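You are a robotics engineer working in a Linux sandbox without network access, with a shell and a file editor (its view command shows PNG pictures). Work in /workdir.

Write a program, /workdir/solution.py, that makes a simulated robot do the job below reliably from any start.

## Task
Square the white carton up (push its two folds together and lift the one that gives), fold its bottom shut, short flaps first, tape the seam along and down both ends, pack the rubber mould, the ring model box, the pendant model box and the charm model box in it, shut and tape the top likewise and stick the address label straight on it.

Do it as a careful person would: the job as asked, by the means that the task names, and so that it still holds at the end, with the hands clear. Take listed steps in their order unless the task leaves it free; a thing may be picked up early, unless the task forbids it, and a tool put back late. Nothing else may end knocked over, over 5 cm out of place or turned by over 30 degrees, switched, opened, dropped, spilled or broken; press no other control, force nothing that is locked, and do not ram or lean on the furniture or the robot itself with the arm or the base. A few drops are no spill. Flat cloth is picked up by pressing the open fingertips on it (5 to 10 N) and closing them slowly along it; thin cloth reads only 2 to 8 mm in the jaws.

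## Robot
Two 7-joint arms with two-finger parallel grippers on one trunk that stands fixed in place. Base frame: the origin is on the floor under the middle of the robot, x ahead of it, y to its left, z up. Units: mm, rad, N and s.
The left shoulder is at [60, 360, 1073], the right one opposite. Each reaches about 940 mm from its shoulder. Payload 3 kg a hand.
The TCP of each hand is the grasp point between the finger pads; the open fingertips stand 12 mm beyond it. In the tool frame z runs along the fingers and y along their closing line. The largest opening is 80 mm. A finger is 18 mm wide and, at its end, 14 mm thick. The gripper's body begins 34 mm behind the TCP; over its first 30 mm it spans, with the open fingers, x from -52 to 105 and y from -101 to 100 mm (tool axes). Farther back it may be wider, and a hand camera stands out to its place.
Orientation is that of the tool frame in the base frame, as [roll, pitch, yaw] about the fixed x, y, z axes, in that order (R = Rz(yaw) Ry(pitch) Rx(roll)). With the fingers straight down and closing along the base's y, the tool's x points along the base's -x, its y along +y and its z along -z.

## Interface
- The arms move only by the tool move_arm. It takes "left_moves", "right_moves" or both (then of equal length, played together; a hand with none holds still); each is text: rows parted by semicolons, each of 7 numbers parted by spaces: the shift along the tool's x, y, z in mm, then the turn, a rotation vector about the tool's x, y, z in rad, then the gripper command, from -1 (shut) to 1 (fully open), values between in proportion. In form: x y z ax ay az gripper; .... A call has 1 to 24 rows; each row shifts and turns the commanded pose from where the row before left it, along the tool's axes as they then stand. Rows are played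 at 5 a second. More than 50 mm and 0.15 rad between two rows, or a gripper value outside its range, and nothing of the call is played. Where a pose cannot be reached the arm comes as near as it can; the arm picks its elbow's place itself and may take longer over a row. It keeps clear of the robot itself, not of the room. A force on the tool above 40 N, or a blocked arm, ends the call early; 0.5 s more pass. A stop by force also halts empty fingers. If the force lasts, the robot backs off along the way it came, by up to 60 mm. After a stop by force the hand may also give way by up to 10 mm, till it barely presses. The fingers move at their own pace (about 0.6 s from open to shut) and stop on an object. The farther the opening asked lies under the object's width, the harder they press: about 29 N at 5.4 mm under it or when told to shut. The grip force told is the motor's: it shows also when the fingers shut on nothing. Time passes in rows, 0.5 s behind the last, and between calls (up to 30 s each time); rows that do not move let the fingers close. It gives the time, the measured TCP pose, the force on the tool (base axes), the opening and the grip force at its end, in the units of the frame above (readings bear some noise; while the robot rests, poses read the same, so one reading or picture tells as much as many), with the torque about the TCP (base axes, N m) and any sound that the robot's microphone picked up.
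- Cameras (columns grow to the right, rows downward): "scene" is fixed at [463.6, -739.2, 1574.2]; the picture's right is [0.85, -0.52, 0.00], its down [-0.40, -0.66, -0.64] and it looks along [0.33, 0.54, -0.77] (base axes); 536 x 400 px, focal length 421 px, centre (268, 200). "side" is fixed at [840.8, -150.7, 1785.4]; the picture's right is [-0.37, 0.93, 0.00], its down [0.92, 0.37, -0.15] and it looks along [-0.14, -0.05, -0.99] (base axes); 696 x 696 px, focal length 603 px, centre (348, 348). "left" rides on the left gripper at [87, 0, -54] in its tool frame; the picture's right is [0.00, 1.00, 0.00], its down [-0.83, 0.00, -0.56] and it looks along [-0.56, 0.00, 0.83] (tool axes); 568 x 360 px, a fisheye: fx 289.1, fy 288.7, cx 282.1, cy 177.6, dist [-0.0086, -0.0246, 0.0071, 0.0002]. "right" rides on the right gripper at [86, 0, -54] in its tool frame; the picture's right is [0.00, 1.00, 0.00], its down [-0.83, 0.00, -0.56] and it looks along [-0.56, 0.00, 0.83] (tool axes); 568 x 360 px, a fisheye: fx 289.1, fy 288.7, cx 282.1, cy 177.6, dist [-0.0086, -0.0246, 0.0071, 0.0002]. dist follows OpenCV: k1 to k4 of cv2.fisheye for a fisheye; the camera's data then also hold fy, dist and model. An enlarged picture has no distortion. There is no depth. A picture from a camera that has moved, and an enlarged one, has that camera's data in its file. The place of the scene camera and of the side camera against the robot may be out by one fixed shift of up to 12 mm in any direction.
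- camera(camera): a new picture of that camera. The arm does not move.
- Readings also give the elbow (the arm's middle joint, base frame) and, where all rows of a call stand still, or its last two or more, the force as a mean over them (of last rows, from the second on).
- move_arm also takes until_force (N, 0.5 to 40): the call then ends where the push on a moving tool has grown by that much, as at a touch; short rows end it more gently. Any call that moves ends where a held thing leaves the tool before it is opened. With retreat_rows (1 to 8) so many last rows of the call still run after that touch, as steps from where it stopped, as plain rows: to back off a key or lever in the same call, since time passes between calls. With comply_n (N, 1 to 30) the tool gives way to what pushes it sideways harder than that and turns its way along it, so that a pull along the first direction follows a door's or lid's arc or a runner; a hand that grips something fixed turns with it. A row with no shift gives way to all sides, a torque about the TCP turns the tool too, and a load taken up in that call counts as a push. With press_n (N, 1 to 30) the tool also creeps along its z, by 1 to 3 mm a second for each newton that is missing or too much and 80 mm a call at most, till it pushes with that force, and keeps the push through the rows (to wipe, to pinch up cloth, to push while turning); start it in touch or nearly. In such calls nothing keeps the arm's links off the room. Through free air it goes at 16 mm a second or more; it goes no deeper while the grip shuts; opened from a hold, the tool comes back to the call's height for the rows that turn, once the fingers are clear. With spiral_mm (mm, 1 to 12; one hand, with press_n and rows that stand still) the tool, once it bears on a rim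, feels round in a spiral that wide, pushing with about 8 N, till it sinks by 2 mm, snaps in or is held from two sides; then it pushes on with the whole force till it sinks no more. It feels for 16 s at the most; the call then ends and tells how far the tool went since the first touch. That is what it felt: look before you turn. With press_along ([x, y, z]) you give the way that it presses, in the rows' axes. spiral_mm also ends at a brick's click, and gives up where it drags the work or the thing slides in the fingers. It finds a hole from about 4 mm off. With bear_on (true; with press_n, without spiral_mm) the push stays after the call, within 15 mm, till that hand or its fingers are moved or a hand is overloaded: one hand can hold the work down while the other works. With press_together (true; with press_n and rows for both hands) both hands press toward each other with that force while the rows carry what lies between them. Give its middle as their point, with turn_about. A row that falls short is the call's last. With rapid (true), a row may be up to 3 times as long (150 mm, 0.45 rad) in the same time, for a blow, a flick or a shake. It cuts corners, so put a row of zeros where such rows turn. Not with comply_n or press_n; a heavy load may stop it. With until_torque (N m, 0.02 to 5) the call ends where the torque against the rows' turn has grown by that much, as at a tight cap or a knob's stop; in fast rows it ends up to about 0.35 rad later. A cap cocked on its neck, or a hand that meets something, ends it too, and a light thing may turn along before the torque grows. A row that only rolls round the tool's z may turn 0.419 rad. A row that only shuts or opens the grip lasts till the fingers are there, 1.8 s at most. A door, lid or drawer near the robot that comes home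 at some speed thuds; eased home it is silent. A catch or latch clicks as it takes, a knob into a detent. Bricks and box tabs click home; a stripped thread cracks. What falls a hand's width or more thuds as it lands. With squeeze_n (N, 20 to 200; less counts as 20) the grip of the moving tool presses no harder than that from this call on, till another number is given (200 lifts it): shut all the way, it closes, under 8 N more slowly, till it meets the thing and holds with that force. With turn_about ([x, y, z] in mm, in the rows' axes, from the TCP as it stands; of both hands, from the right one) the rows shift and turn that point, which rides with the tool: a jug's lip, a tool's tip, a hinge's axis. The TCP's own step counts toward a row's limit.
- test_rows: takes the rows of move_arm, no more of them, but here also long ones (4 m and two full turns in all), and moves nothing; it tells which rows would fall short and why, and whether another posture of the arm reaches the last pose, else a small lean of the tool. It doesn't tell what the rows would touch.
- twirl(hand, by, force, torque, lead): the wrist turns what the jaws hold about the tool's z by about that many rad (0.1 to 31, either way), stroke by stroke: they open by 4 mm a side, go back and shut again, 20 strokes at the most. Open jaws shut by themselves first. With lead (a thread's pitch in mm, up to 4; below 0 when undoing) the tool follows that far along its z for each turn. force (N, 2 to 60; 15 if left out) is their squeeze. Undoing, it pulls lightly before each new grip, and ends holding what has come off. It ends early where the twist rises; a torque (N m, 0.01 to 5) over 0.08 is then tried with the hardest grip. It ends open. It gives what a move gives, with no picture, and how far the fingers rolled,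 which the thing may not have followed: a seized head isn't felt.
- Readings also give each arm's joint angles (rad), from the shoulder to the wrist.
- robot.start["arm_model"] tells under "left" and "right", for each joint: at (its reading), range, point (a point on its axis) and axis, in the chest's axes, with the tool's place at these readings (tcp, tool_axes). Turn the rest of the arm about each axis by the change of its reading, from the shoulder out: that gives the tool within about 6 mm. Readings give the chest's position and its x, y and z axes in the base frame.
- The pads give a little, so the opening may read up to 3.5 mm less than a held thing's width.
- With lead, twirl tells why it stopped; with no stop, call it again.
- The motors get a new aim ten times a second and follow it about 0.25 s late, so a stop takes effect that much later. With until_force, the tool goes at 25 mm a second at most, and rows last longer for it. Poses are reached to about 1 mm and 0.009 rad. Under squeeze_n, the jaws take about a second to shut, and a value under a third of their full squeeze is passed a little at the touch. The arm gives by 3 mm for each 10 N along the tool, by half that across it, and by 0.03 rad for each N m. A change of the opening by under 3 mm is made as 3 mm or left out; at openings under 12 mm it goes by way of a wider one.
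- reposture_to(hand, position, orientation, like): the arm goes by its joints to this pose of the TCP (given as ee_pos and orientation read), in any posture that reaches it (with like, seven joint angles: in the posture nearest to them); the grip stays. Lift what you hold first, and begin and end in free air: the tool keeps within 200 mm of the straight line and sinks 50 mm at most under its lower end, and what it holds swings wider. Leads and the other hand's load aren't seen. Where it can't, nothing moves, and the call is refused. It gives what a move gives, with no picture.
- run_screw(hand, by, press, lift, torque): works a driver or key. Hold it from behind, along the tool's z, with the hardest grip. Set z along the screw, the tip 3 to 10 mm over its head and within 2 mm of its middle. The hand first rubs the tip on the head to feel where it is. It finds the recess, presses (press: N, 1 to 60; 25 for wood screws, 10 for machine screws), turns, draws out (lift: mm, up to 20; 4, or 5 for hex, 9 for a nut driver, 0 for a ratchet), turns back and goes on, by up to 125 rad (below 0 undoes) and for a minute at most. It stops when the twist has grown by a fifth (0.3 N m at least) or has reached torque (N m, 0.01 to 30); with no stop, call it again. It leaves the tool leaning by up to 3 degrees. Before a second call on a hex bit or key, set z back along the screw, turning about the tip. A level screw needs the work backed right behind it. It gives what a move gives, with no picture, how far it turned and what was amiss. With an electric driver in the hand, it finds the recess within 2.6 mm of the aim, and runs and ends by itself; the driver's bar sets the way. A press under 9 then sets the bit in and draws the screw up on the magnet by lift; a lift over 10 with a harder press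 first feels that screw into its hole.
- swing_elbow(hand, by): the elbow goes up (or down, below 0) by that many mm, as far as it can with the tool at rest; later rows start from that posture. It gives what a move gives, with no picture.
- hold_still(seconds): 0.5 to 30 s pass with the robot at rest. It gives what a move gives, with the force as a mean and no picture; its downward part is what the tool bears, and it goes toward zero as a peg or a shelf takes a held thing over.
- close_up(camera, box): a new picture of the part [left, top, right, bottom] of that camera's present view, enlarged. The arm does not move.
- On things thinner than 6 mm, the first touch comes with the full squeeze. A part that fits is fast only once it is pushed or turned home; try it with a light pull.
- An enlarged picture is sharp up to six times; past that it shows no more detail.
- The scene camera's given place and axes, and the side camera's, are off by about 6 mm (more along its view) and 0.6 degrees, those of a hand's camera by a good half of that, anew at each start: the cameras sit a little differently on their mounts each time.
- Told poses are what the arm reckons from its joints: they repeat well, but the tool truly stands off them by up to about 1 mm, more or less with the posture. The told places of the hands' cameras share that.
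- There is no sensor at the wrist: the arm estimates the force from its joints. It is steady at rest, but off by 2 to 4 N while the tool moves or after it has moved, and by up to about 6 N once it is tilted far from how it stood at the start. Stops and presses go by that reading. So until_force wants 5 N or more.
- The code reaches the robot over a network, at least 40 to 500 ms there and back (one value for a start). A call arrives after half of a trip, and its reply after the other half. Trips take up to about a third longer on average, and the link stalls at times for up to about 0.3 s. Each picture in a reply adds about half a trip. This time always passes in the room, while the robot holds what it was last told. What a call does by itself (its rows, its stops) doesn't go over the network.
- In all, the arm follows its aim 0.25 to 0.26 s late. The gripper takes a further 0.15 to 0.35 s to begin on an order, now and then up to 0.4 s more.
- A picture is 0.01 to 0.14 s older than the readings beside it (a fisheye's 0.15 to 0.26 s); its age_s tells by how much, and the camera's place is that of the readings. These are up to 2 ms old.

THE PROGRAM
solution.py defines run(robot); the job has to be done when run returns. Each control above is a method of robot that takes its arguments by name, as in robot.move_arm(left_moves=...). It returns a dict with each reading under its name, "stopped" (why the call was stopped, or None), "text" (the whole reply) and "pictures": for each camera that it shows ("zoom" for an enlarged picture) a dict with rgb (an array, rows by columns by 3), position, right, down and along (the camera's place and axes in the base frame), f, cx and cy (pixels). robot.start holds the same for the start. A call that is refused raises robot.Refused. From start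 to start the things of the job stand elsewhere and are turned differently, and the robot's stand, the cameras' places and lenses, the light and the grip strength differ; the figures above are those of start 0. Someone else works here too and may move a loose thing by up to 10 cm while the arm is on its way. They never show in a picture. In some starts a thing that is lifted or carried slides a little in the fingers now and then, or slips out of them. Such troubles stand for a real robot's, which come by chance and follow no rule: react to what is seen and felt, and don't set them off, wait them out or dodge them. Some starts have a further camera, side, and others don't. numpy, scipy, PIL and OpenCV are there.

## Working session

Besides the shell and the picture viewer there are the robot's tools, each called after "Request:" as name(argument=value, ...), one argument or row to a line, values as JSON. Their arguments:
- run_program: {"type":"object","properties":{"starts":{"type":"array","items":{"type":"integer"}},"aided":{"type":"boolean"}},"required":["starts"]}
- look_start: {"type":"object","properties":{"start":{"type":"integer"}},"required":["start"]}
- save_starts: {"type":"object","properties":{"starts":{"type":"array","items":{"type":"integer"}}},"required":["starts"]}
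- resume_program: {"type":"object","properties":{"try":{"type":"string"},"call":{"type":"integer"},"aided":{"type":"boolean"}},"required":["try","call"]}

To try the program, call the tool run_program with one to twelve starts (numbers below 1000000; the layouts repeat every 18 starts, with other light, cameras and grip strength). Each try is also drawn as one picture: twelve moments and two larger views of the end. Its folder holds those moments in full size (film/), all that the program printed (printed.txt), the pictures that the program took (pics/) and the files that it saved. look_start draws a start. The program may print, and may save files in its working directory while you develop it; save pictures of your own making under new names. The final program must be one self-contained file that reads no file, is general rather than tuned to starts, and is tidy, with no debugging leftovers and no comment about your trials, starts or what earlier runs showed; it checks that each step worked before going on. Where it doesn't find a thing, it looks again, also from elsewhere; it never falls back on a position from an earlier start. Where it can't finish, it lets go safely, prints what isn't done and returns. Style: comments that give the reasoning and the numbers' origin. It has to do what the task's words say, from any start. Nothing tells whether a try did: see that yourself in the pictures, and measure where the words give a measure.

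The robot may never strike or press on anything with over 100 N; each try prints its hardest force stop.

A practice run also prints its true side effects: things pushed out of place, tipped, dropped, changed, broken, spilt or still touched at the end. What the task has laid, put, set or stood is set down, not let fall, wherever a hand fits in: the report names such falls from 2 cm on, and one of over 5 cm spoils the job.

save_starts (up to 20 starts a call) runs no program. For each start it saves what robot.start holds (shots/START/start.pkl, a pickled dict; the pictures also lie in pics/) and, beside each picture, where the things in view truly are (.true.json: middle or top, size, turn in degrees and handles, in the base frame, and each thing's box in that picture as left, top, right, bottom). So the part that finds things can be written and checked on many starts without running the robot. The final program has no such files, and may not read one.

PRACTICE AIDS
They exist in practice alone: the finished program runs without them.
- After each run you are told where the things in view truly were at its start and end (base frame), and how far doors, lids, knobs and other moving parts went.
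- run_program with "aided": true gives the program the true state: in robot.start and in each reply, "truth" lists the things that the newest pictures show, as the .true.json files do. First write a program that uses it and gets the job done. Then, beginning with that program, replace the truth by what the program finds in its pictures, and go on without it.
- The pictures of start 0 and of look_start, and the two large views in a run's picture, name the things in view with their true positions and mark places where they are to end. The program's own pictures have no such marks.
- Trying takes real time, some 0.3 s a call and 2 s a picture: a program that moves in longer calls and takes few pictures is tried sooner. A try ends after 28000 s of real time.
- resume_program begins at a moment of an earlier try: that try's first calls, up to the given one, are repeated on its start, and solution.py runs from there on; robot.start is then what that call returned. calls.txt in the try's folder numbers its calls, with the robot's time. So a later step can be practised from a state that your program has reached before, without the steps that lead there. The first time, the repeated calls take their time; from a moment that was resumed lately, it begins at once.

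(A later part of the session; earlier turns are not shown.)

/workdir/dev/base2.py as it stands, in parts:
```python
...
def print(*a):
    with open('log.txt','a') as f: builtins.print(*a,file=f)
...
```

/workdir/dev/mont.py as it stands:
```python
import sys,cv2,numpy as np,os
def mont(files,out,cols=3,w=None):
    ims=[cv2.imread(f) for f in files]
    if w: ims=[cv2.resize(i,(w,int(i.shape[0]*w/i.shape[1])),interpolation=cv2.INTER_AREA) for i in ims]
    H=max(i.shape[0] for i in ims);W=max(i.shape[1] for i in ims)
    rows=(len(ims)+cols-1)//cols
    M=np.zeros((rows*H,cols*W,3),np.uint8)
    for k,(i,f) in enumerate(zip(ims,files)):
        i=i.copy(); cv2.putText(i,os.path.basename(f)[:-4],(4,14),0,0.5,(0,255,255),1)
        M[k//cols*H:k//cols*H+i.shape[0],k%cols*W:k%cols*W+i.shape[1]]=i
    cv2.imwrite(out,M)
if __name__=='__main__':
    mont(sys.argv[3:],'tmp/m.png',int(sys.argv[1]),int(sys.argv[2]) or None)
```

View /workdir/tmp/m.png

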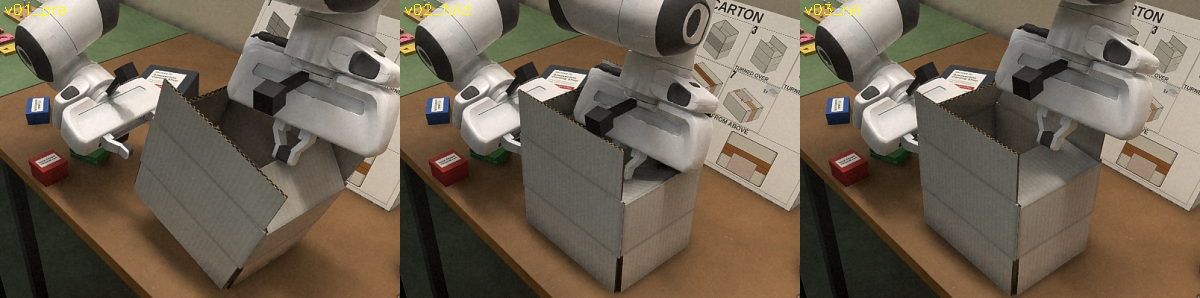

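```bash
cd /workdir; ls; ls dev tmp; wc -l dev/*.py; cat dev/base2.py
```

```text
dev
pics
runs
shots
solution.py
start0
tmp
dev:
base0.py
base1.py
base2.py
e1.py
kin.py
last.sh
mont.py

tmp:
g1.py
k1.py
k2.py
m.png
ortho.py
scene0.png
scene1.png
side0.png
side1.png
side2.png
   56 dev/base0.py
  113 dev/base1.py
  244 dev/base2.py
   17 dev/e1.py
   16 dev/kin.py
   13 dev/mont.py
  459 total
import numpy as np, cv2, time, json, pickle
from scipy.spatial.transform import Rotation as Rot
A=lambda *v: np.array(v,float)
X,Y,Z=np.eye(3)
def rpy(o): return Rot.from_euler('xyz',o).as_matrix()
def unit(v):
    v=np.asarray(v,float); return v/np.linalg.norm(v)
def rot(ax,deg): return Rot.from_rotvec(unit(ax)*np.radians(deg)).as_matrix()
def rvec(R): return Rot.from_matrix(R).as_rotvec()
def rmat(v): return Rot.from_rotvec(v).as_matrix()
def frame(z,y=None,x=None):
    z=unit(z)
    if y is None: y=np.cross(z,x)
    y=np.asarray(y,float); y=unit(y-z*(y@z)); return np.column_stack([np.cross(y,z),y,z])
def proj(c,P):
    d=np.asarray(P,float)-c['position']; x,y,z=d@c['right'],d@c['down'],d@c['along']
    if c.get('model')=='fisheye':
        r=np.hypot(x,y)+1e-9; t=np.arctan2(r,z); k=c['dist']; td=t*(1+k[0]*t**2+k[1]*t**4+k[2]*t**6+k[3]*t**8)
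        return np.stack([c['cx']+c['f']*td*x/r,c['cy']+c['fy']*td*y/r],-1)
    return np.stack([c['cx']+c['f']*x/z,c['cy']+c.get('fy',c['f'])*y/z],-1)
def campose(pos,target,right):
    al=unit(np.array(target,float)-pos); r=np.array(right,float); r=unit(r-al*(r@al)); dn=np.cross(al,r)
    R=np.column_stack([r,dn,al])@np.array([[0,1,0],[-0.828,0,-0.561],[-0.561,0,0.828]])
    R=Rot.from_matrix(R).as_matrix()
    return np.array(pos)-R@[86.5,0,-54],R
class Arm:
    def __init__(s,start,h):
        m=start['arm_model'][h]; o=np.array(start['chest position']); C=np.array(start['chest axes']).T
        s.q0=np.array(m['at']); s.lo,s.hi=np.array(m['range']).T; s.P=np.array(m['point'])@C.T+o
        s.A=np.array([unit(C@a) for a in m['axis']]); s.K=np.array([np.cross(np.eye(3),a) for a in s.A]); s.KK=s.K@s.K
        s.tcp=C@m['tcp']+o; s.R=Rot.from_matrix(C@np.array(m['tool_axes']).T).as_matrix(); s.side=np.sign(s.P[0,1])
    def fk(s,Q):
        Q=np.atleast_2d(Q); n=len(Q); R=np.tile(np.eye(3),(n,1,1)); t=np.zeros((n,3)); P=np.empty((n,7,3)); Ax=np.empty((n,7,3))
        for i in range(7):
            P[:,i]=R@s.P[i]+t; Ax[:,i]=R@s.A[i]; a=(Q[:,i]-s.q0[i])[:,None,None]
            R=R@(np.eye(3)+np.sin(a)*s.K[i]+(1-np.cos(a))*s.KK[i]); t=P[:,i]-R@s.P[i]
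        return R@s.tcp+t,R@s.R,P,Ax
    def track(s,Q,p,R,it):
        for _ in range(it):
            p1,R1,P,Ax=s.fk(Q)
            e=np.hstack([(p-p1)/1000,Rot.from_matrix(R@R1.transpose(0,2,1)).as_rotvec()*0.3])
            J=np.concatenate([np.cross(Ax,p1[:,None]-P)/1000,Ax*0.3],2)
            d=(J@np.linalg.solve(J.transpose(0,2,1)@J+1e-5*np.eye(6),e[:,:,None]))[:,:,0]
            Q=Q+d*np.minimum(1,0.4/(np.abs(d).max(1,keepdims=True)+1e-9))
        return Q,np.linalg.norm(e,axis=1)*1000,P,J
    def margin(s,Q,err,P,J):
        m=np.minimum(Q-s.lo,s.hi-Q); m[:,3]=np.minimum((s.hi[3]-Q[:,3])*1.5,Q[:,3]-0.6)
        sv=np.linalg.svd(J,compute_uv=False)[:,-1]
        M=np.column_stack([m,sv*8-0.1,(P[:,3,2]-900)/300,(P[:,3,1]*s.side-120)/300,(P[:,5,2]-820)/200,np.where(err>3,-1,9)])
        return M
    def rate(s,Q,path,full=False):
        M=9
        for p,R in path:
            Q,err,P,J=s.track(Q,p,R,3); M=np.minimum(M,s.margin(Q,err,P,J))
        return (M if full else M.min(1)),Q
    def postures(s,p,R,n=48):
        Q=np.random.default_rng(1).uniform([-1.5,-0.8,-1.5,1,-2.5,0,-3.4],[1.5,1.4,1.5,2.8,2.5,3,1.9],(n,7))
        Q,err,P,J=s.track(Q,p,R,30); mid=(s.lo+s.hi)/2; Q=mid+(Q-mid+np.pi)%(2*np.pi)-np.pi
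        return Q[s.margin(Q,err,P,J).min(1)>-0.2]
    def plan(s,path,q=None,n=64):
        path=dense(path); Q=s.postures(*path[0],n)
        if q is not None: Q=np.vstack([Q,s.track(np.array([q]),*path[0],30)[0]])
        if not len(Q): return -9,None,None
        M,_=s.rate(Q,path,True); m=M.min(1)
        sc=np.minimum(m,0.5)+0.1*np.minimum(M,0.8).mean(1)-(0 if q is None else 0.04*np.linalg.norm(Q-q,axis=1))
        k=np.argmax(sc); return m[k],Q[k],M[k].argmin()
def dense(path,step=50,astep=0.2):
    out=[(np.array(path[0][0],float),path[0][1])]
    for w in path[1:]:
        p0,R0=out[-1]; p=np.array(w[0],float); rv=rvec(R0.T@w[1]); n=int(max(np.linalg.norm(p-p0)/step,np.linalg.norm(rv)/astep))+1
        out+=[(p0+(p-p0)*i/n,R0@rmat(rv*i/n)) for i in range(1,n+1)]
    return out
class B:
    def __init__(s,robot):
        s.r=robot; s.last=robot.start; s.g={h:robot.start[h+'_opening'] if robot.start[h+'_finger_force']<3 else 0 for h in('left','right')}
        s.cmd={h:s.pose(h) for h in s.g}; s.n=0; s.arm={h:Arm(ARM if 'arm_model' not in robot.start else robot.start,h) for h in s.g}; s.cams={}; s.camref={}
        for c,p in robot.start['pictures'].items(): s.note(c,p)
    def note(s,c,p):
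        s.cams[c]=p
        if c in s.g: s.camref[c]=s.pose(c)
    def pose(s,h): return np.array(s.last[h+'_ee_pos'],float),rpy(s.last[h+'_orientation'])
    def F(s,h): return np.array(s.last[h+'_force'])
    def mv(s,left=None,right=None,step=40,astep=0.14,rest=0,**kw):
        W={h:(w if isinstance(w,list) else [w]) for h,w in(('left',left),('right',right)) if w is not None}
        N=max(len(w) for w in W.values()); cur={h:(*s.cmd[h],s.g[h]) for h in W}; seq={h:[] for h in W}
        for k in range(N):
            nx={}
            for h in W:
                w=tuple(W[h][min(k,len(W[h])-1)])+(None,None)
                nx[h]=tuple(c if v is None else (np.asarray(v,float) if i<2 else v) for i,(c,v) in enumerate(zip(cur[h],w)))
            n=max(1,int(np.ceil(max(max(np.linalg.norm(nx[h][0]-cur[h][0])/step,np.linalg.norm(rvec(cur[h][1].T@nx[h][1]))/astep) for h in W))))
            for h in W:
                rv=rvec(cur[h][1].T@nx[h][1])
                for i in range(1,n+1): seq[h].append((cur[h][0]+(nx[h][0]-cur[h][0])*i/n,cur[h][1]@rmat(rv*i/n),nx[h][2]))
            cur=nx
        for h in W: seq[h]+=[seq[h][-1]]*rest
        N=len(seq[h])
        for i in range(0,N,24):
            a={}
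            for h in W:
                p,R=s.base(h); rows=[]
                for p1,R1,g in seq[h][i:i+24]:
                    rows.append(' '.join('%.4f'%x for x in [*(R.T@(p1-p)),*rvec(R.T@R1),np.clip(g/40-1,-1,1)])); p,R=p1,R1
                a[h+'_moves']=';'.join(rows); s.cmd[h]=(p,R); s.g[h]=g
            s.last=s.r.move_arm(**a,**kw)
            for k,v in s.last.items():
                if k not in s.r.start and 'allow' not in k and k not in('truth',) and 'mean' not in k and 'still pr' not in k and not k.startswith('stop'): print('   !',k,':',v)
            for h in W:
                if s.last['stopped'] or (i+24>=N and (kw.get('press_n') or kw.get('comply_n'))) or h+' hand out of' in s.last['text']: s.cmd[h]=s.pose(h)
            for h in W:
                e=np.linalg.norm(s.cmd[h][0]-s.pose(h)[0]); ea=np.linalg.norm(rvec(s.cmd[h][1].T@s.pose(h)[1]))
                if (e>3 or ea>0.05) and np.linalg.norm(s.F(h))<5: print('   OFF',h,(s.pose(h)[0]-s.cmd[h][0]).round(1),round(ea,3)); s.cmd[h]=s.pose(h)
            if s.last['stopped']: print('   STOP',s.last['stopped'][:90]); break
            if ' hand out of' in s.last['text']: break
        return s.last
    def base(s,h): return s.cmd[h]
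    def go(s,h,p=None,R=None,g=None,**kw): return s.mv(**{h:(p,R,g)},**kw)
    def rel(s,h,d,R=None,g=None,**kw): return s.go(h,s.cmd[h][0]+d,R,g,**kw)
    def grip(s,h,g,**kw): return s.go(h,None,None,g,**kw)
    def repost(s,h,p,R,like=None):
        kw={} if like is None else {'like':[float(x) for x in like]}
        s.last=s.r.reposture_to(hand=h,position=[float(x) for x in p],orientation=Rot.from_matrix(R).as_euler('xyz').tolist(),**kw)
        s.cmd[h]=s.pose(h)
    def q(s,h): return np.array(s.last[h+'_joint angles'])
    def to(s,h,path):
        m,q,k=s.arm[h].plan(path,s.q(h)); print('  plan',h,round(m,2),k,None if q is None else q.round(2)); t=s.last['time']
        s.repost(h,*path[0][:2],like=q); print('   got',s.q(h).round(2),'%.1fs'%(s.last['time']-t),s.last['stopped'] or '')
    def wait(s,t): s.last=s.r.hold_still(seconds=t)
    def st(s,tag,hs=('left','right')):
        print(tag,'t=%.1f'%s.last['time'],' | '.join('%s p%s F%s o%.1f'%(h[0],s.last[h+'_ee_pos'],s.last[h+'_force'],s.last[h+'_opening']) for h in hs))
    def cam(s,c):
        if c not in s.cams: s.note(c,s.r.camera(camera=c)['pictures'][c])
        p=dict(s.cams[c])
        if c in('left','right'):
            p0,R0=s.camref[c]; p1,R1=s.pose(c);M=R1@R0.T
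            p['position']=p1+M@(p['position']-p0)
            for k in('right','down','along'): p[k]=M@p[k]
        return p
    def keep(s,c,z,name):
        im=z['rgb'][:,:,::-1]
        if c in('left','right'): im=im[::-1,::-1]
        s.n+=1; name='v%02d_%s'%(s.n,name)
        cv2.imwrite(name+'.png',im); pickle.dump(dict(z,poses={h:s.pose(h) for h in s.g},truth=s.truth),open(name+'.pkl','wb'))
        return z
    def snap(s,c,name):
        r=s.r.camera(camera=c); s.truth=r.get('truth'); return s.keep(c,r['pictures'][c],name)
    def zoom(s,c,P,rad,name):
        p=s.cam(c); uv=proj(p,[P])[0]; r=rad/np.linalg.norm(np.array(P)-p['position'])*p['f']
        H,W=p['rgb'].shape[:2]
        box=[int(max(0,uv[0]-r)),int(max(0,uv[1]-r)),int(min(W,uv[0]+r)),int(min(H,uv[1]+r))]
        r=s.r.close_up(camera=c,box=box); s.truth=r.get('truth')
        return s.keep(c,r['pictures']['zoom'],name)
    def T(s,tr=None): return {t['name']:t for t in (tr or s.last.get('truth') or [])}
    def tr(s,tag='',tr=None,more=()):
        T=s.T(tr); o=[]
        for n,t in sorted(T.items()):
            if 'now' in t and 'carton' in n: o.append(''.join(w[0] for w in n.replace('back','K').split()[2:])+'=%g'%(round(t['now'],1 if 'wall' in n else 0)+0))
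            elif n=='white carton' or any(m in n for m in more): o.append('%s %s y%s t%s'%(n,t.get('centre',t.get('top')),t['yaw'],t.get('tilt')))
        print('  T',tag,' '.join(o))
import builtins
def print(*a):
    with open('log.txt','a') as f: builtins.print(*a,file=f)
def cframe(b):
    T=b.T(); c=A(*T['white carton']['centre']); c[2]=740
    a=np.radians(T['white carton']['yaw']); u=A(np.cos(a),np.sin(a),0); return c,u,np.cross(Z,u)

np.set_printoptions(suppress=True,linewidth=200)
ARM={'arm_model': {'left': {'at': [0.13526, -0.37106, 0.15516, 2.5138, 0.06597, 0.99571, 0.2433], 'range': [[-2.86234, 2.86234], [-1.72788, 1.72788], [-2.86234, 2.86234], [0.10472, 3.03687], [-2.86234, 2.86234], [-0.57596, 3.12414], [-3.64774, 2.07694]], 'point': [[60.0, 360.0, 0.0], [60.0, 360.0, 0.0], [-53.5, 375.5, 294.5], [20.0, 352.6, 324.0], [374.9, 258.7, 184.3], [374.9, 258.7, 184.3], [460.3, 237.5, 77.4]], 'axis': [[0.0, 0.0, -1.0], [0.1348, 0.9909, 0.0], [0.3593, -0.0489, -0.9319], [0.2759, 0.9596, 0.056], [-0.8145, 0.2024, 0.5437], [0.2416, 0.9704, 0.0007], [-0.0005, -0.0006, 1.0]], 'slides': [False, False, False, False, False, False, False], 'tcp': [460.4, 237.6, -22.6], 'tool_axes': [[-1.0, 0.0007, -0.0005], [0.0007, 1.0, 0.0006], [0.0005, 0.0006, -1.0]]}, 'right': {'at': [0.29828, 0.03718, 0.08447, 2.24659, -0.00506, 0.85626, 0.38432], 'range': [[-2.86234, 2.86234], [-1.72788, 1.72788], [-2.86234, 2.86234], [0.10472, 3.03687], [-2.86234, 2.86234], [-0.57596, 3.12414], [-3.64774, 2.07694]], 'point': [[60.0, -360.0, 0.0], [60.0, -360.0, 0.0], [71.2, -356.5, 315.8], [147.7, -325.8, 312.7], [467.0, -196.6, 124.0], [467.0, -196.6, 124.0], [548.7, -163.5, 17.1]], 'axis': [[0.0, 0.0, 1.0], [-0.2939, 0.9558, 0.0], [0.0355, 0.0109, 0.9993], [-0.3734, 0.9277, 0.0031], [0.701, 0.2843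, -0.654], [-0.3764, 0.9264, -0.0007], [0.0017, -0.0001, -1.0]], 'slides': [False, False, False, False, False, False, False], 'tcp': [548.9, -163.5, -82.9], 'tool_axes': [[-1.0, -0.0016, -0.0017], [-0.0016, 1.0, -0.0001], [0.0017, -0.0001, -1.0]]}}, 'chest position': [-0.1, 0.1, 1073.0], 'chest axes': [[1.0, 0.0004, 0.0], [-0.0004, 1.0, 0.0], [0.0, 0.0, 1.0]]}
def gunpose(roller,t,el,a,flip,back=190,up=0):
    gx=-Z*np.cos(np.radians(el))+t*np.sin(np.radians(el)); gz=np.cross(Z,t); gy=np.cross(gz,gx)
    tz=gx*np.sin(np.radians(a))-gz*np.cos(np.radians(a))
    return roller-back*gx+31*gy+up*gz,frame(tz,y=gy*flip)
sin=lambda a: np.sin(np.radians(a)); cos=lambda a: np.cos(np.radians(a))
def lean(d,tilt,flip=1):
    z=unit(d)*sin(tilt)-Z*cos(tilt); return frame(z,y=flip*np.cross(Z,d))
def look(b,name=None,P=None,rad=220,cam='scene'):
    if P is None: r=b.r.camera(camera=cam); b.truth=r['truth']
    else: b.zoom(cam,P,rad,name)
    b.last['truth']=b.truth; b.tr(name)
def square(b,c,u,v,shift=110):
    RL=lean(u,0); RR=lean(-u,-15)
    pl=c-u*117; pr=c+u*277
    b.mv(left=(pl+100*Z,RL,50),right=(pr+100*Z,RR,50))
    b.mv(left=(pl+13.5*Z,),right=(pr+15*Z,))
    b.rel('right',-40*u,until_force=6,step=3)
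    p0=b.cmd['right'][0]; l0=b.cmd['left'][0]
    arc=lambda a,pre=0: p0+150*(cos(a)*u+sin(a)*Z)-(150+pre)*u-5*Z
    b.mv(left=[(l0+3*u,)],right=[(arc(2,3),),(arc(8,3),)],step=3,rest=2)
    L=[];Rr=[]
    for a in [8,8,8,8,10,12,14,16,20]+list(range(24,91,6)):
        pre=np.interp(a,[16,40,90],[10,2,-3]); s=shift*np.clip((a-20)/52,0,1); R=lean(u,np.clip((a-50)*0.25,0,10))
        fold=l0+(s+pre+9)*u; fold[2]=745
        p=l0+(s+pre)*u if a<48 else fold+65*(cos(a)*u+sin(a)*Z)-R@[-52,0,-38]
        L.append((p,R)); Rr.append((arc(a,pre)+s*u+Z*np.interp(a,[20,60],[0,3]),))
    for i,j in((0,4),(4,9),(9,12),(12,15),(15,18),(18,30)):
        b.mv(left=L[i:j],right=Rr[i:j],step=8); b.st('arc'); b.tr()
def plan2(b,h,path):
    m,q,k=b.arm[h].plan(path,b.q(h)); M,Q=b.arm[h].rate(b.q(h)[None],dense([b.cmd[h]]+path),True)
    print('  plan',h,round(m,2),k,'direct',M.min().round(2),M.argmin())
    if M.min()>min(0.15,m-0.02): b.go(h,*path[0][:2])
    else: b.repost(h,*path[0][:2],like=q); print('   reposture',b.q(h).round(2))
def sidefold(b,h,c,u,v,amax=105):
    d=u if h=='left' else -u
    hh=c-105*d-44.5*v+105*Z
    P=lambda a,r,off=15: hh+r*(-v*cos(a)+d*sin(a))+off*(-d*cos(a)-v*sin(a))
    R=lambda a: lean(d*cos(a)+v*sin(a),72,-1)
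    path=[(P(a,45-a*0.2),R(np.clip((a-40)*0.45,0,30))) for a in range(0,amax+1,5)]
    pre=(P(0,45,60),R(0))
    plan2(b,h,[(pre[0]+200*Z,pre[1]),pre]+path); b.go(h,*pre,0)
    for i,j in((0,13),(13,19),(19,30)):
        b.mv(**{h:path[i:j]},step=8,rest=3); b.st('fold'); look(b,cam=h)
    look(b,'fold',c+60*Z)
    b.mv(**{h:path[::-3]+[pre]}); look(b,cam=h)
def standup(b,c,u,v,th):
    m=c+105*Z+105/np.tan(np.radians(th))*u
    def hand(d,beta,gap,lift=0):
        R=rot(u,-beta)@lean(d,72+18*beta/90,-1); p=m-d*(107+gap)+Z*(105*cos(beta)+123*sin(beta)-105+lift)
        return p-R@[0,0,12],R
    D={'left':u,'right':-u}
    for h,d in D.items():
        p,R=hand(d,0,40); plan2(b,h,[(p+200*Z,R),(p,R)]+[hand(d,k,0,10) for k in range(0,91,15)])
    b.mv(**{h:(*hand(d,0,30),40) for h,d in D.items()})
    b.mv(**{h:hand(d,0,-3) for h,d in D.items()},step=8,rest=2); b.st('sq'); look(b)
    b.mv(**{h:[hand(d,k,-3-k/90,15) for k in range(0,46,5)] for h,d in D.items()},step=15); b.st('45'); look(b,'45',c+100*Z)
    b.mv(**{h:[hand(d,k,-3-k/90,15) for k in range(45,91,5)] for h,d in D.items()},step=15); b.st('90'); look(b)
    b.mv(**{h:hand(d,90,-4,1) for h,d in D.items()},step=5); b.st('down'); look(b,'down',c+100*Z)
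    b.mv(**{h:hand(d,90,30,1) for h,d in D.items()},step=4); b.mv(**{h:hand(d,90,50,150) for h,d in D.items()}); look(b,'rel',c+100*Z)
def sframe(b,up=-1):
    T=b.T(); c=A(*T['white carton']['centre']); a=T['white carton']['yaw']; u=rot(Z,a)@X; w=np.cross(Z,u)*-up
    th=[t['now'] for n,t in T.items() if n.endswith(('left wall','right wall'))]; th=th[0] if th else 90
    s=u*cos(th)+w*sin(th); m=c+76.75*s
    return m,u,np.cross(Z,u),th
def tip(P,R): return P-R@[0,0,6],R
def edgeon(d,tilt,cam,back):
    z=d*sin(tilt)-Z*cos(tilt); return frame(z*cos(back)+cam*sin(back),x=cam)
def plan2(b,h,path,top=1100):
    p,R=b.cmd[h]; up=lambda p,z: A(p[0],p[1],max(z,p[2]))
    p1,R1=path[0][:2]
    via=[(up(p,top),R),(up(p1,top),R1)]
    m,q,k=b.arm[h].plan([(up(p1,1200),R1)]+path,b.q(h)); M,Q=b.arm[h].rate(b.q(h)[None],dense([b.cmd[h]]+via+path)[3:],True)
    print('  plan',h,round(m,2),k,'direct',M.min().round(2),M.argmin())
    if M.min()>min(0.12,m-0.02): b.mv(**{h:via})
    else: b.go(h,up(p,1200)); b.repost(h,up(p1,1200),R1,like=q); print('   reposture',b.q(h).round(2))
    b.go(h,p1,R1)
```

```bash
cd /workdir; cat dev/e1.py; cat dev/last.sh; ls -d */ ; ls tries 2>/dev/null | tail; cat shots/13/pics/*scene*.true.json
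```

```text
def run(robot):
    b=B(robot); look(b); m,u,w,th=sframe(b); print(m,u,th)
    H=m+44.5*Z
    R=lean(u,72,-1); p=m-(107+14)*u
    b.repost('left',A(550,30,1200),R); b.repost('right',A(520,-420,1200),lean(-u,72,-1))
    plan2(b,'left',[(p-60*u,R),(p,R)]); b.go('left',p,R,70,step=10)
    R=lean(-w,25,-1); d=-u
    def hand(a,r=55,off=16): return tip(H-106.7*d-15*w+r*(Z*cos(a)+d*sin(a))+np.interp(a,[50,90],[16,10])*(Z*sin(a)-d*cos(a))-(off-16)*d,R)
    plan2(b,'right',[hand(0,55,40)]+[hand(k) for k in range(0,91,15)]); b.grip('right',0); look(b,'pre',H)
    for a0,a1 in((0,45),(45,70),(70,80),(80,90),(90,100),(100,110),(110,120),(120,130)):
        b.mv(right=[hand(k) for k in range(a0,a1+1,5)],step=8); b.st(a1); b.tr()
        if b.F('right')[2]>14 or b.last['stopped']: break
    look(b,'fold',H)
    b.mv(right=[hand(k) for k in range(a1,20,-10)]); b.tr('rel')
    b.mv(right=[hand(k) for k in range(20,a1+1,10)]); b.wait(30); b.tr('30s')
    b.mv(right=[hand(k) for k in range(a1,20,-10)]); b.tr('rel')
    look(b,'rel',H)
#!/bin/bash
# usage: last.sh cols width  -> prints newest run's log, montage of its v*.png into tmp/m.png
d=$(ls -d /workdir/runs/* | sort -V | tail -1); echo $d; cut -c1-${CUT:-260} $d/log.txt | tail -${TAIL:-80}
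cd /workdir; ls $d/v*.png >/dev/null 2>&1 && python3 dev/mont.py ${1:-3} ${2:-500} $d/v*.png
date
dev/
pics/
runs/
shots/
start0/
tmp/
{"time_s": 0.0, "things": [{"name": "white carton", "centre": [541.0, -111.0, 742.0], "size": [210.0, 96.0, 4.0], "yaw": -96.0, "tilt": 0, "foot_top_z": [740.0, 743.0]}, {"name": "rubber mould", "centre": [510.0, 80.0, 750.0], "size": [48.0, 66.0, 21.0], "yaw": 19.0, "tilt": 0, "foot_top_z": [740.0, 761.0], "box": [165, 194, 208, 224]}, {"name": "white carton inside", "top": [500.0, -107.0, 818.0], "size": [198.0, 138.0], "yaw": -96.0}, {"name": "ring model box", "centre": [417.0, 76.0, 758.0], "size": [52.0, 52.0, 36.0], "yaw": 2.0, "tilt": 0, "foot_top_z": [740.0, 776.0], "box": [123, 207, 165, 246]}, {"name": "pendant model box", "centre": [506.0, 281.0, 755.0], "size": [70.0, 48.0, 30.0], "yaw": 59.0, "tilt": 0, "foot_top_z": [740.0, 770.0], "box": [120, 153, 146, 182]}, {"name": "charm model box", "centre": [623.0, 258.0, 755.0], "size": [60.0, 45.0, 30.0], "yaw": -105.0, "tilt": 0, "foot_top_z": [740.0, 770.0], "box": [171, 141, 199, 167]}, {"name": "address label", "centre": [719.0, 113.0, 815.0], "size": [76.0, 114.0, 0.0], "yaw": -61.0, "tilt": 0, "foot_top_z": [814.0, 816.0], "box": [232, 125, 284, 156]}, {"name": "white carton left wall", "centre": [544.0, -81.0, 748.0], "moves": "turns", "axis": [-0.99, 0.1, 0.0], "pivot": [537.0, -156.0, 749.0], "now": 2.0, "shut_open": [90.0, 0.0], "box": [211, 214, 300, 274]}, {"name": "white carton back wall", "centre": [526.0, -261.0, 751.0], "moves": "turns", "axis": [-0.99, 0.1, 0.0], "pivot": [516.0, -365.0, 749.0], "now": 178.0, "shut_open": [90.0, 0.0], "box": [254, 253, 392, 364]}, {"name": "white carton front top flap", "centre": [627.0, -120.0, 742.0], "handles": [[657.0, -123.0,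 742.0]], "moves": "turns", "axis": [-0.1, -0.99, 0.0], "pivot": [589.0, -116.0, 742.0], "now": 0.0, "shut_open": [90.0, 0.0], "box": [303, 239, 333, 254]}, {"name": "white carton left top flap", "centre": [626.0, -90.0, 748.0], "handles": [[656.0, -93.0, 748.0]], "moves": "turns", "axis": [0.1, 0.99, -0.03], "pivot": [588.0, -86.0, 748.0], "now": 0.0, "shut_open": [90.0, 0.0], "box": [253, 202, 333, 253]}, {"name": "white carton back top flap", "centre": [612.0, -269.0, 751.0], "handles": [[642.0, -272.0, 751.0]], "moves": "turns", "axis": [0.1, 0.99, 0.0], "pivot": [574.0, -265.0, 751.0], "now": 0.0, "shut_open": [90.0, 0.0], "box": [304, 238, 426, 330]}, {"name": "white carton front bottom flap", "centre": [456.0, -103.0, 742.0], "handles": [[429.0, -66.0, 742.0]], "moves": "turns", "axis": [0.1, 0.99, 0.0], "pivot": [493.0, -107.0, 742.0], "now": 0.0, "shut_open": [90.0, 0.0], "box": [172, 248, 253, 323]}, {"name": "white carton left bottom flap", "centre": [462.0, -73.0, 748.0], "handles": [[430.0, -94.0, 749.0]], "moves": "turns", "axis": [-0.1, -0.99, 0.03], "pivot": [500.0, -77.0, 748.0], "now": 0.0, "shut_open": [90.0, 0.0], "box": [174, 232, 255, 294]}, {"name": "white carton back bottom flap", "centre": [440.0, -252.0, 751.0], "handles": [[407.0, -283.0, 751.0]], "moves": "turns", "axis": [-0.1, -0.99, 0.0], "pivot": [478.0, -256.0, 751.0], "now": 0.0, "shut_open": [90.0, 0.0], "box": [215, 276, 339, 390]}, {"name": "white carton right wall", "centre": [523.0, -291.0, 744.0], "moves": "turns", "axis": [-0.99, 0.1, 0.0], "pivot": [531.0, -216.0, 743.0], "now": 2.0, "shut_open": [90.0, 0.0], "box": [342, 334, 390, 364]}]}
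```

View /workdir/start0/pics/000_side.png

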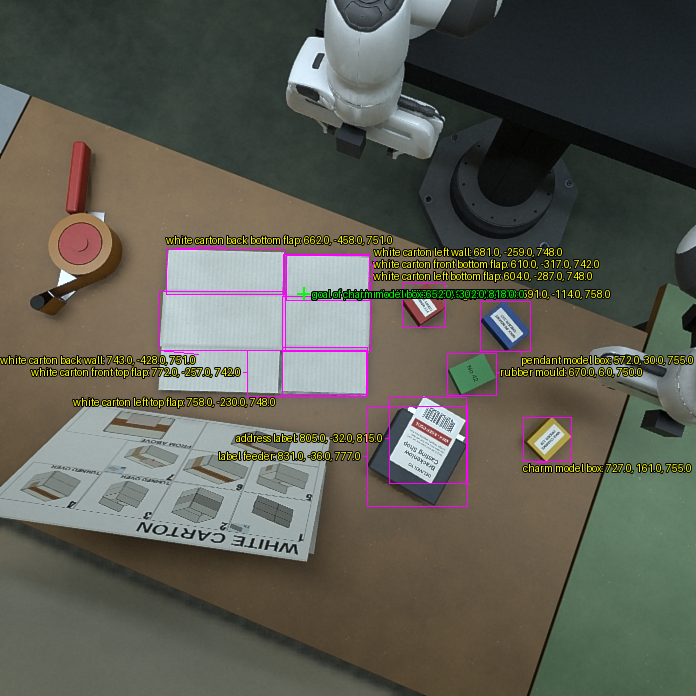

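```bash
cd /workdir; ls runs; ls runs/027*; cat runs/027*/log.txt; cat runs/027*/calls.txt | tail -30 | cut -c1-150; python3 -c "
import json
for t in json.load(open('shots/13/pics/000_side.true.json'))['things'] if __import__('os').path.exists('shots/13/pics/000_side.true.json') else []: 
    if 'carton' not in t['name']: print(t)
"; ls shots/13/pics; for f in runs/*/v*.png; do echo -n "$f "; done | tr ' ' '\n' | grep -i -E "gun|leaf|tape|roll|lab" | head -60
```

```text
002_start0
003_start0
004_start13
005_start13
006_start13
007_start13
008_start13
009_start13
010_start13
011_start13
012_start13
013_start13
014_start13
015_start13
016_start13
017_start13
018_start13
019_start13
020_start13
021_start13
022_start13
023_start13
024_start13
025_start13
026_start13
027_start13
calls.txt
film
film.png
log.txt
pics
printed.txt
solution.py
v01_pre.pkl
v01_pre.png
v02_fold.pkl
v02_fold.png
v03_rel.pkl
v03_rel.png
  T None white carton [452.0, -196.0, 864.0] y-84.0 t90 Kbf=-4 Kw=104.9 fbf=-8 lbf=35 ltf=-1 lw=75.1 rbf=0 rtf=0 rw=75.1
[ 527.8259197  -207.87402215  864.        ] [ 0.10452846 -0.9945219   0.        ] 75.1
  plan left 0.51 9 direct 0.36 9
  plan right 0.8 9 direct 0.79 9
  T pre white carton [463.0, -269.0, 892.0] y-87.0 t88 Kbf=-5 Kw=96.3 fbf=-2 ftf=-1 lbf=31 ltf=-1 lw=83.7 rbf=54 rw=83.7
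45 t=87.8 l p[514.8, -89.5, 863.9] F[2.8, 1.7, 3.2] o70.0 | r p[523.9, -286.4, 965.9] F[1.2, 1.9, 6.4] o0.0
  T  white carton [455.0, -227.0, 869.0] y-88.0 t89 Kbf=-6 Kw=96.1 fbf=-2 ftf=7 lbf=29 ltf=-1 lw=83.9 rbf=58 rw=83.9
70 t=89.6 l p[514.7, -89.6, 863.9] F[2.6, 1.9, 3.0] o70.0 | r p[521.0, -268.4, 945.9] F[-0.3, -1.2, 5.4] o0.0
  T  white carton [454.0, -225.0, 864.0] y-88.0 t90 Kbf=-5 Kw=93.9 fbf=-2 ftf=1 lbf=29 ltf=-1 lw=86.1 rbf=73 rw=86.1
80 t=90.9 l p[514.8, -89.5, 863.9] F[2.7, 1.9, 3.1] o70.0 | r p[520.4, -262.9, 935.8] F[-1.3, -0.9, 4.6] o0.0
  T  white carton [455.0, -223.0, 864.0] y-89.0 t90 Kbf=-5 Kw=93 fbf=-1 lbf=29 ltf=-1 lw=87 rbf=82 rtf=0 rw=87
90 t=92.1 l p[514.7, -89.6, 863.9] F[3.2, 2.0, 2.9] o70.0 | r p[520.8, -260.5, 924.8] F[-1.2, -1.6, 4.9] o0.0
  T  white carton [456.0, -221.0, 864.0] y-89.0 t90 Kbf=-5 Kw=92.6 fbf=-1 lbf=29 ltf=-1 lw=87.4 rbf=90 rtf=0 rw=87.4
100 t=93.4 l p[514.7, -89.6, 863.9] F[3.0, 2.0, 2.3] o70.0 | r p[520.5, -259.3, 915.2] F[-1.6, -0.7, 5.5] o0.0
  T  white carton [455.0, -220.0, 864.0] y-89.0 t90 Kbf=-5 Kw=92.6 fbf=-1 lbf=29 ltf=-1 lw=87.4 rbf=99 rtf=0 rw=87.4
110 t=94.6 l p[514.8, -89.5, 863.9] F[3.1, 1.8, 2.5] o70.0 | r p[519.9, -260.8, 905.1] F[-0.2, 0.0, 4.7] o0.0
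  T  white carton [455.0, -218.0, 864.0] y-89.0 t90 Kbf=-5 Kw=92.7 fbf=-1 lbf=29 ltf=-1 lw=87.3 rbf=110 rtf=0 rw=87.3
120 t=95.9 l p[514.6, -89.4, 864.0] F[2.6, 2.0, 3.0] o70.0 | r p[521.1, -261.3, 900.7] F[-1.5, 2.4, 16.8] o0.0
  T  white carton [456.0, -218.0, 864.0] y-89.0 t90 Kbf=-4 Kw=92.8 fbf=0 lbf=29 ltf=-1 lw=87.2 rbf=115 rtf=0 rw=87.2
  T fold white carton [456.0, -218.0, 864.0] y-89.0 t90 Kbf=-4 Kw=92.8 fbf=0 lbf=29 ltf=-1 lw=87.2 rbf=115 rtf=0 rw=87.2
  T rel white carton [452.0, -221.0, 864.0] y-89.0 t90 Kbf=-4 Kw=92.7 fbf=0 ftf=0 lbf=29 ltf=-1 lw=87.3 rbf=85 rw=87.3
  T 30s white carton [452.0, -217.0, 864.0] y-90.0 t90 Kbf=-5 Kw=92.9 fbf=-1 lbf=29 ltf=-1 lw=87.1 rbf=119 rtf=0 rw=87.1
  T rel white carton [449.0, -218.0, 864.0] y-90.0 t90 Kbf=-4 Kw=92.7 fbf=-2 ftf=0 lbf=29 ltf=-1 lw=87.3 rbf=85 rw=87.3
  T rel white carton [449.0, -218.0, 864.0] y-90.0 t90 Kbf=-4 Kw=92.7 fbf=-2 ftf=0 lbf=29 ltf=-1 lw=87.3 rbf=85 rw=87.3
38 62.0 s move_arm
39 62.2 s camera
40 63.5 s move_arm
41 63.7 s close_up
42 66.2 s move_arm
43 67.6 s move_arm
44 67.8 s camera
45 70.2 s reposture_to
46 72.5 s reposture_to
47 74.2 s move_arm
48 76.0 s move_arm
49 78.1 s move_arm
50 81.6 s move_arm
51 83.0 s move_arm
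52 84.3 s move_arm
53 84.5 s camera
54 84.7 s close_up
55 87.8 s move_arm
56 89.6 s move_arm
57 90.9 s move_arm
58 92.1 s move_arm
59 93.4 s move_arm
60 94.6 s move_arm
61 95.9 s move_arm
62 96.0 s close_up
63 98.8 s move_arm
64 101.6 s move_arm
65 132.3 s hold_still
66 134.9 s move_arm
67 135.1 s close_up
{'name': 'rubber mould', 'centre': [510.0, 80.0, 750.0], 'size': [48.0, 66.0, 21.0], 'yaw': 19.0, 'tilt': 0, 'foot_top_z': [740.0, 761.0], 'box': [317, 433, 369, 495]}
{'name': 'ring model box', 'centre': [417.0, 76.0, 758.0], 'size': [52.0, 52.0, 36.0], 'yaw': 2.0, 'tilt': 0, 'foot_top_z': [740.0, 776.0], 'box': [396, 440, 439, 484]}
{'name': 'pendant model box', 'centre': [506.0, 281.0, 755.0], 'size': [70.0, 48.0, 30.0], 'yaw': 59.0, 'tilt': 0, 'foot_top_z': [740.0, 770.0], 'box': [306, 611, 346, 671]}
{'name': 'charm model box', 'centre': [623.0, 258.0, 755.0], 'size': [60.0, 45.0, 30.0], 'yaw': -105.0, 'tilt': 0, 'foot_top_z': [740.0, 770.0], 'box': [215, 577, 269, 639]}
{'name': 'address label', 'centre': [719.0, 113.0, 815.0], 'size': [76.0, 114.0, 0.0], 'yaw': -61.0, 'tilt': 0, 'foot_top_z': [814.0, 816.0], 'box': [109, 427, 223, 529]}
000_left.json
000_left.png
000_left.true.json
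000_right.json
000_right.png
000_right.true.json
000_scene.json
000_scene.png
000_scene.true.json
000_side.json
000_side.png
000_side.true.json
runs/016_start13/v01_gun.png
runs/016_start13/v02_gun.png
runs/016_start13/v03_gun.png
runs/016_start13/v04_gunside.png
runs/017_start13/v06_rolled.png
runs/017_start13/v07_rolled.png
runs/018_start13/v05_rolled.png
runs/019_start13/v03_rolled.png
```

```bash
cd /workdir; ls runs/002*/ runs/003*/ runs/004*/ runs/002*/pics runs/003*/pics | head -90; python3 dev/mont.py 2 600 runs/016_start13/v01_gun.png runs/016_start13/v02_gun.png runs/016_start13/v03_gun.png runs/016_start13/v04_gunside.png
```

```text
runs/002_start0/:
calls.txt
feeder.png
film
film.png
gun1.png
gun2.png
gun_top.png
leaflet.png
pics
printed.txt
solution.py

runs/002_start0/pics:
000_left.json
000_left.png
000_right.json
000_right.png
000_scene.json
000_scene.png
000_side.json
000_side.png
001_zoom.json
001_zoom.png
003_zoom.json
003_zoom.png
006_zoom.json
006_zoom.png
008_zoom.json
008_zoom.png
011_zoom.json
011_zoom.png
012_scene.json
012_scene.png

runs/003_start0/:
calls.txt
film
film.png
gun_top.pkl
gun_top.png
leaf0.pkl
leaf0.png
leaf1.pkl
leaf1.png
leaf2.pkl
leaf2.png
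nose_f.pkl
nose_f.png
nose_l.pkl
nose_l.png
nose_l2.pkl
nose_l2.png
nose_r.pkl
nose_r.png
nose_top.pkl
nose_top.png
pics
printed.txt
solution.py

runs/003_start0/pics:
000_left.json
000_left.png
000_right.json
000_right.png
000_scene.json
000_scene.png
000_side.json
000_side.png
004_zoom.json
004_zoom.png
005_zoom.json
005_zoom.png
006_zoom.json
006_zoom.png
009_zoom.json
009_zoom.png
012_zoom.json
012_zoom.png
014_zoom.json
014_zoom.png
018_zoom.json
018_zoom.png
022_zoom.json
022_zoom.png
024_zoom.json
024_zoom.png

runs/004_start13/:
```

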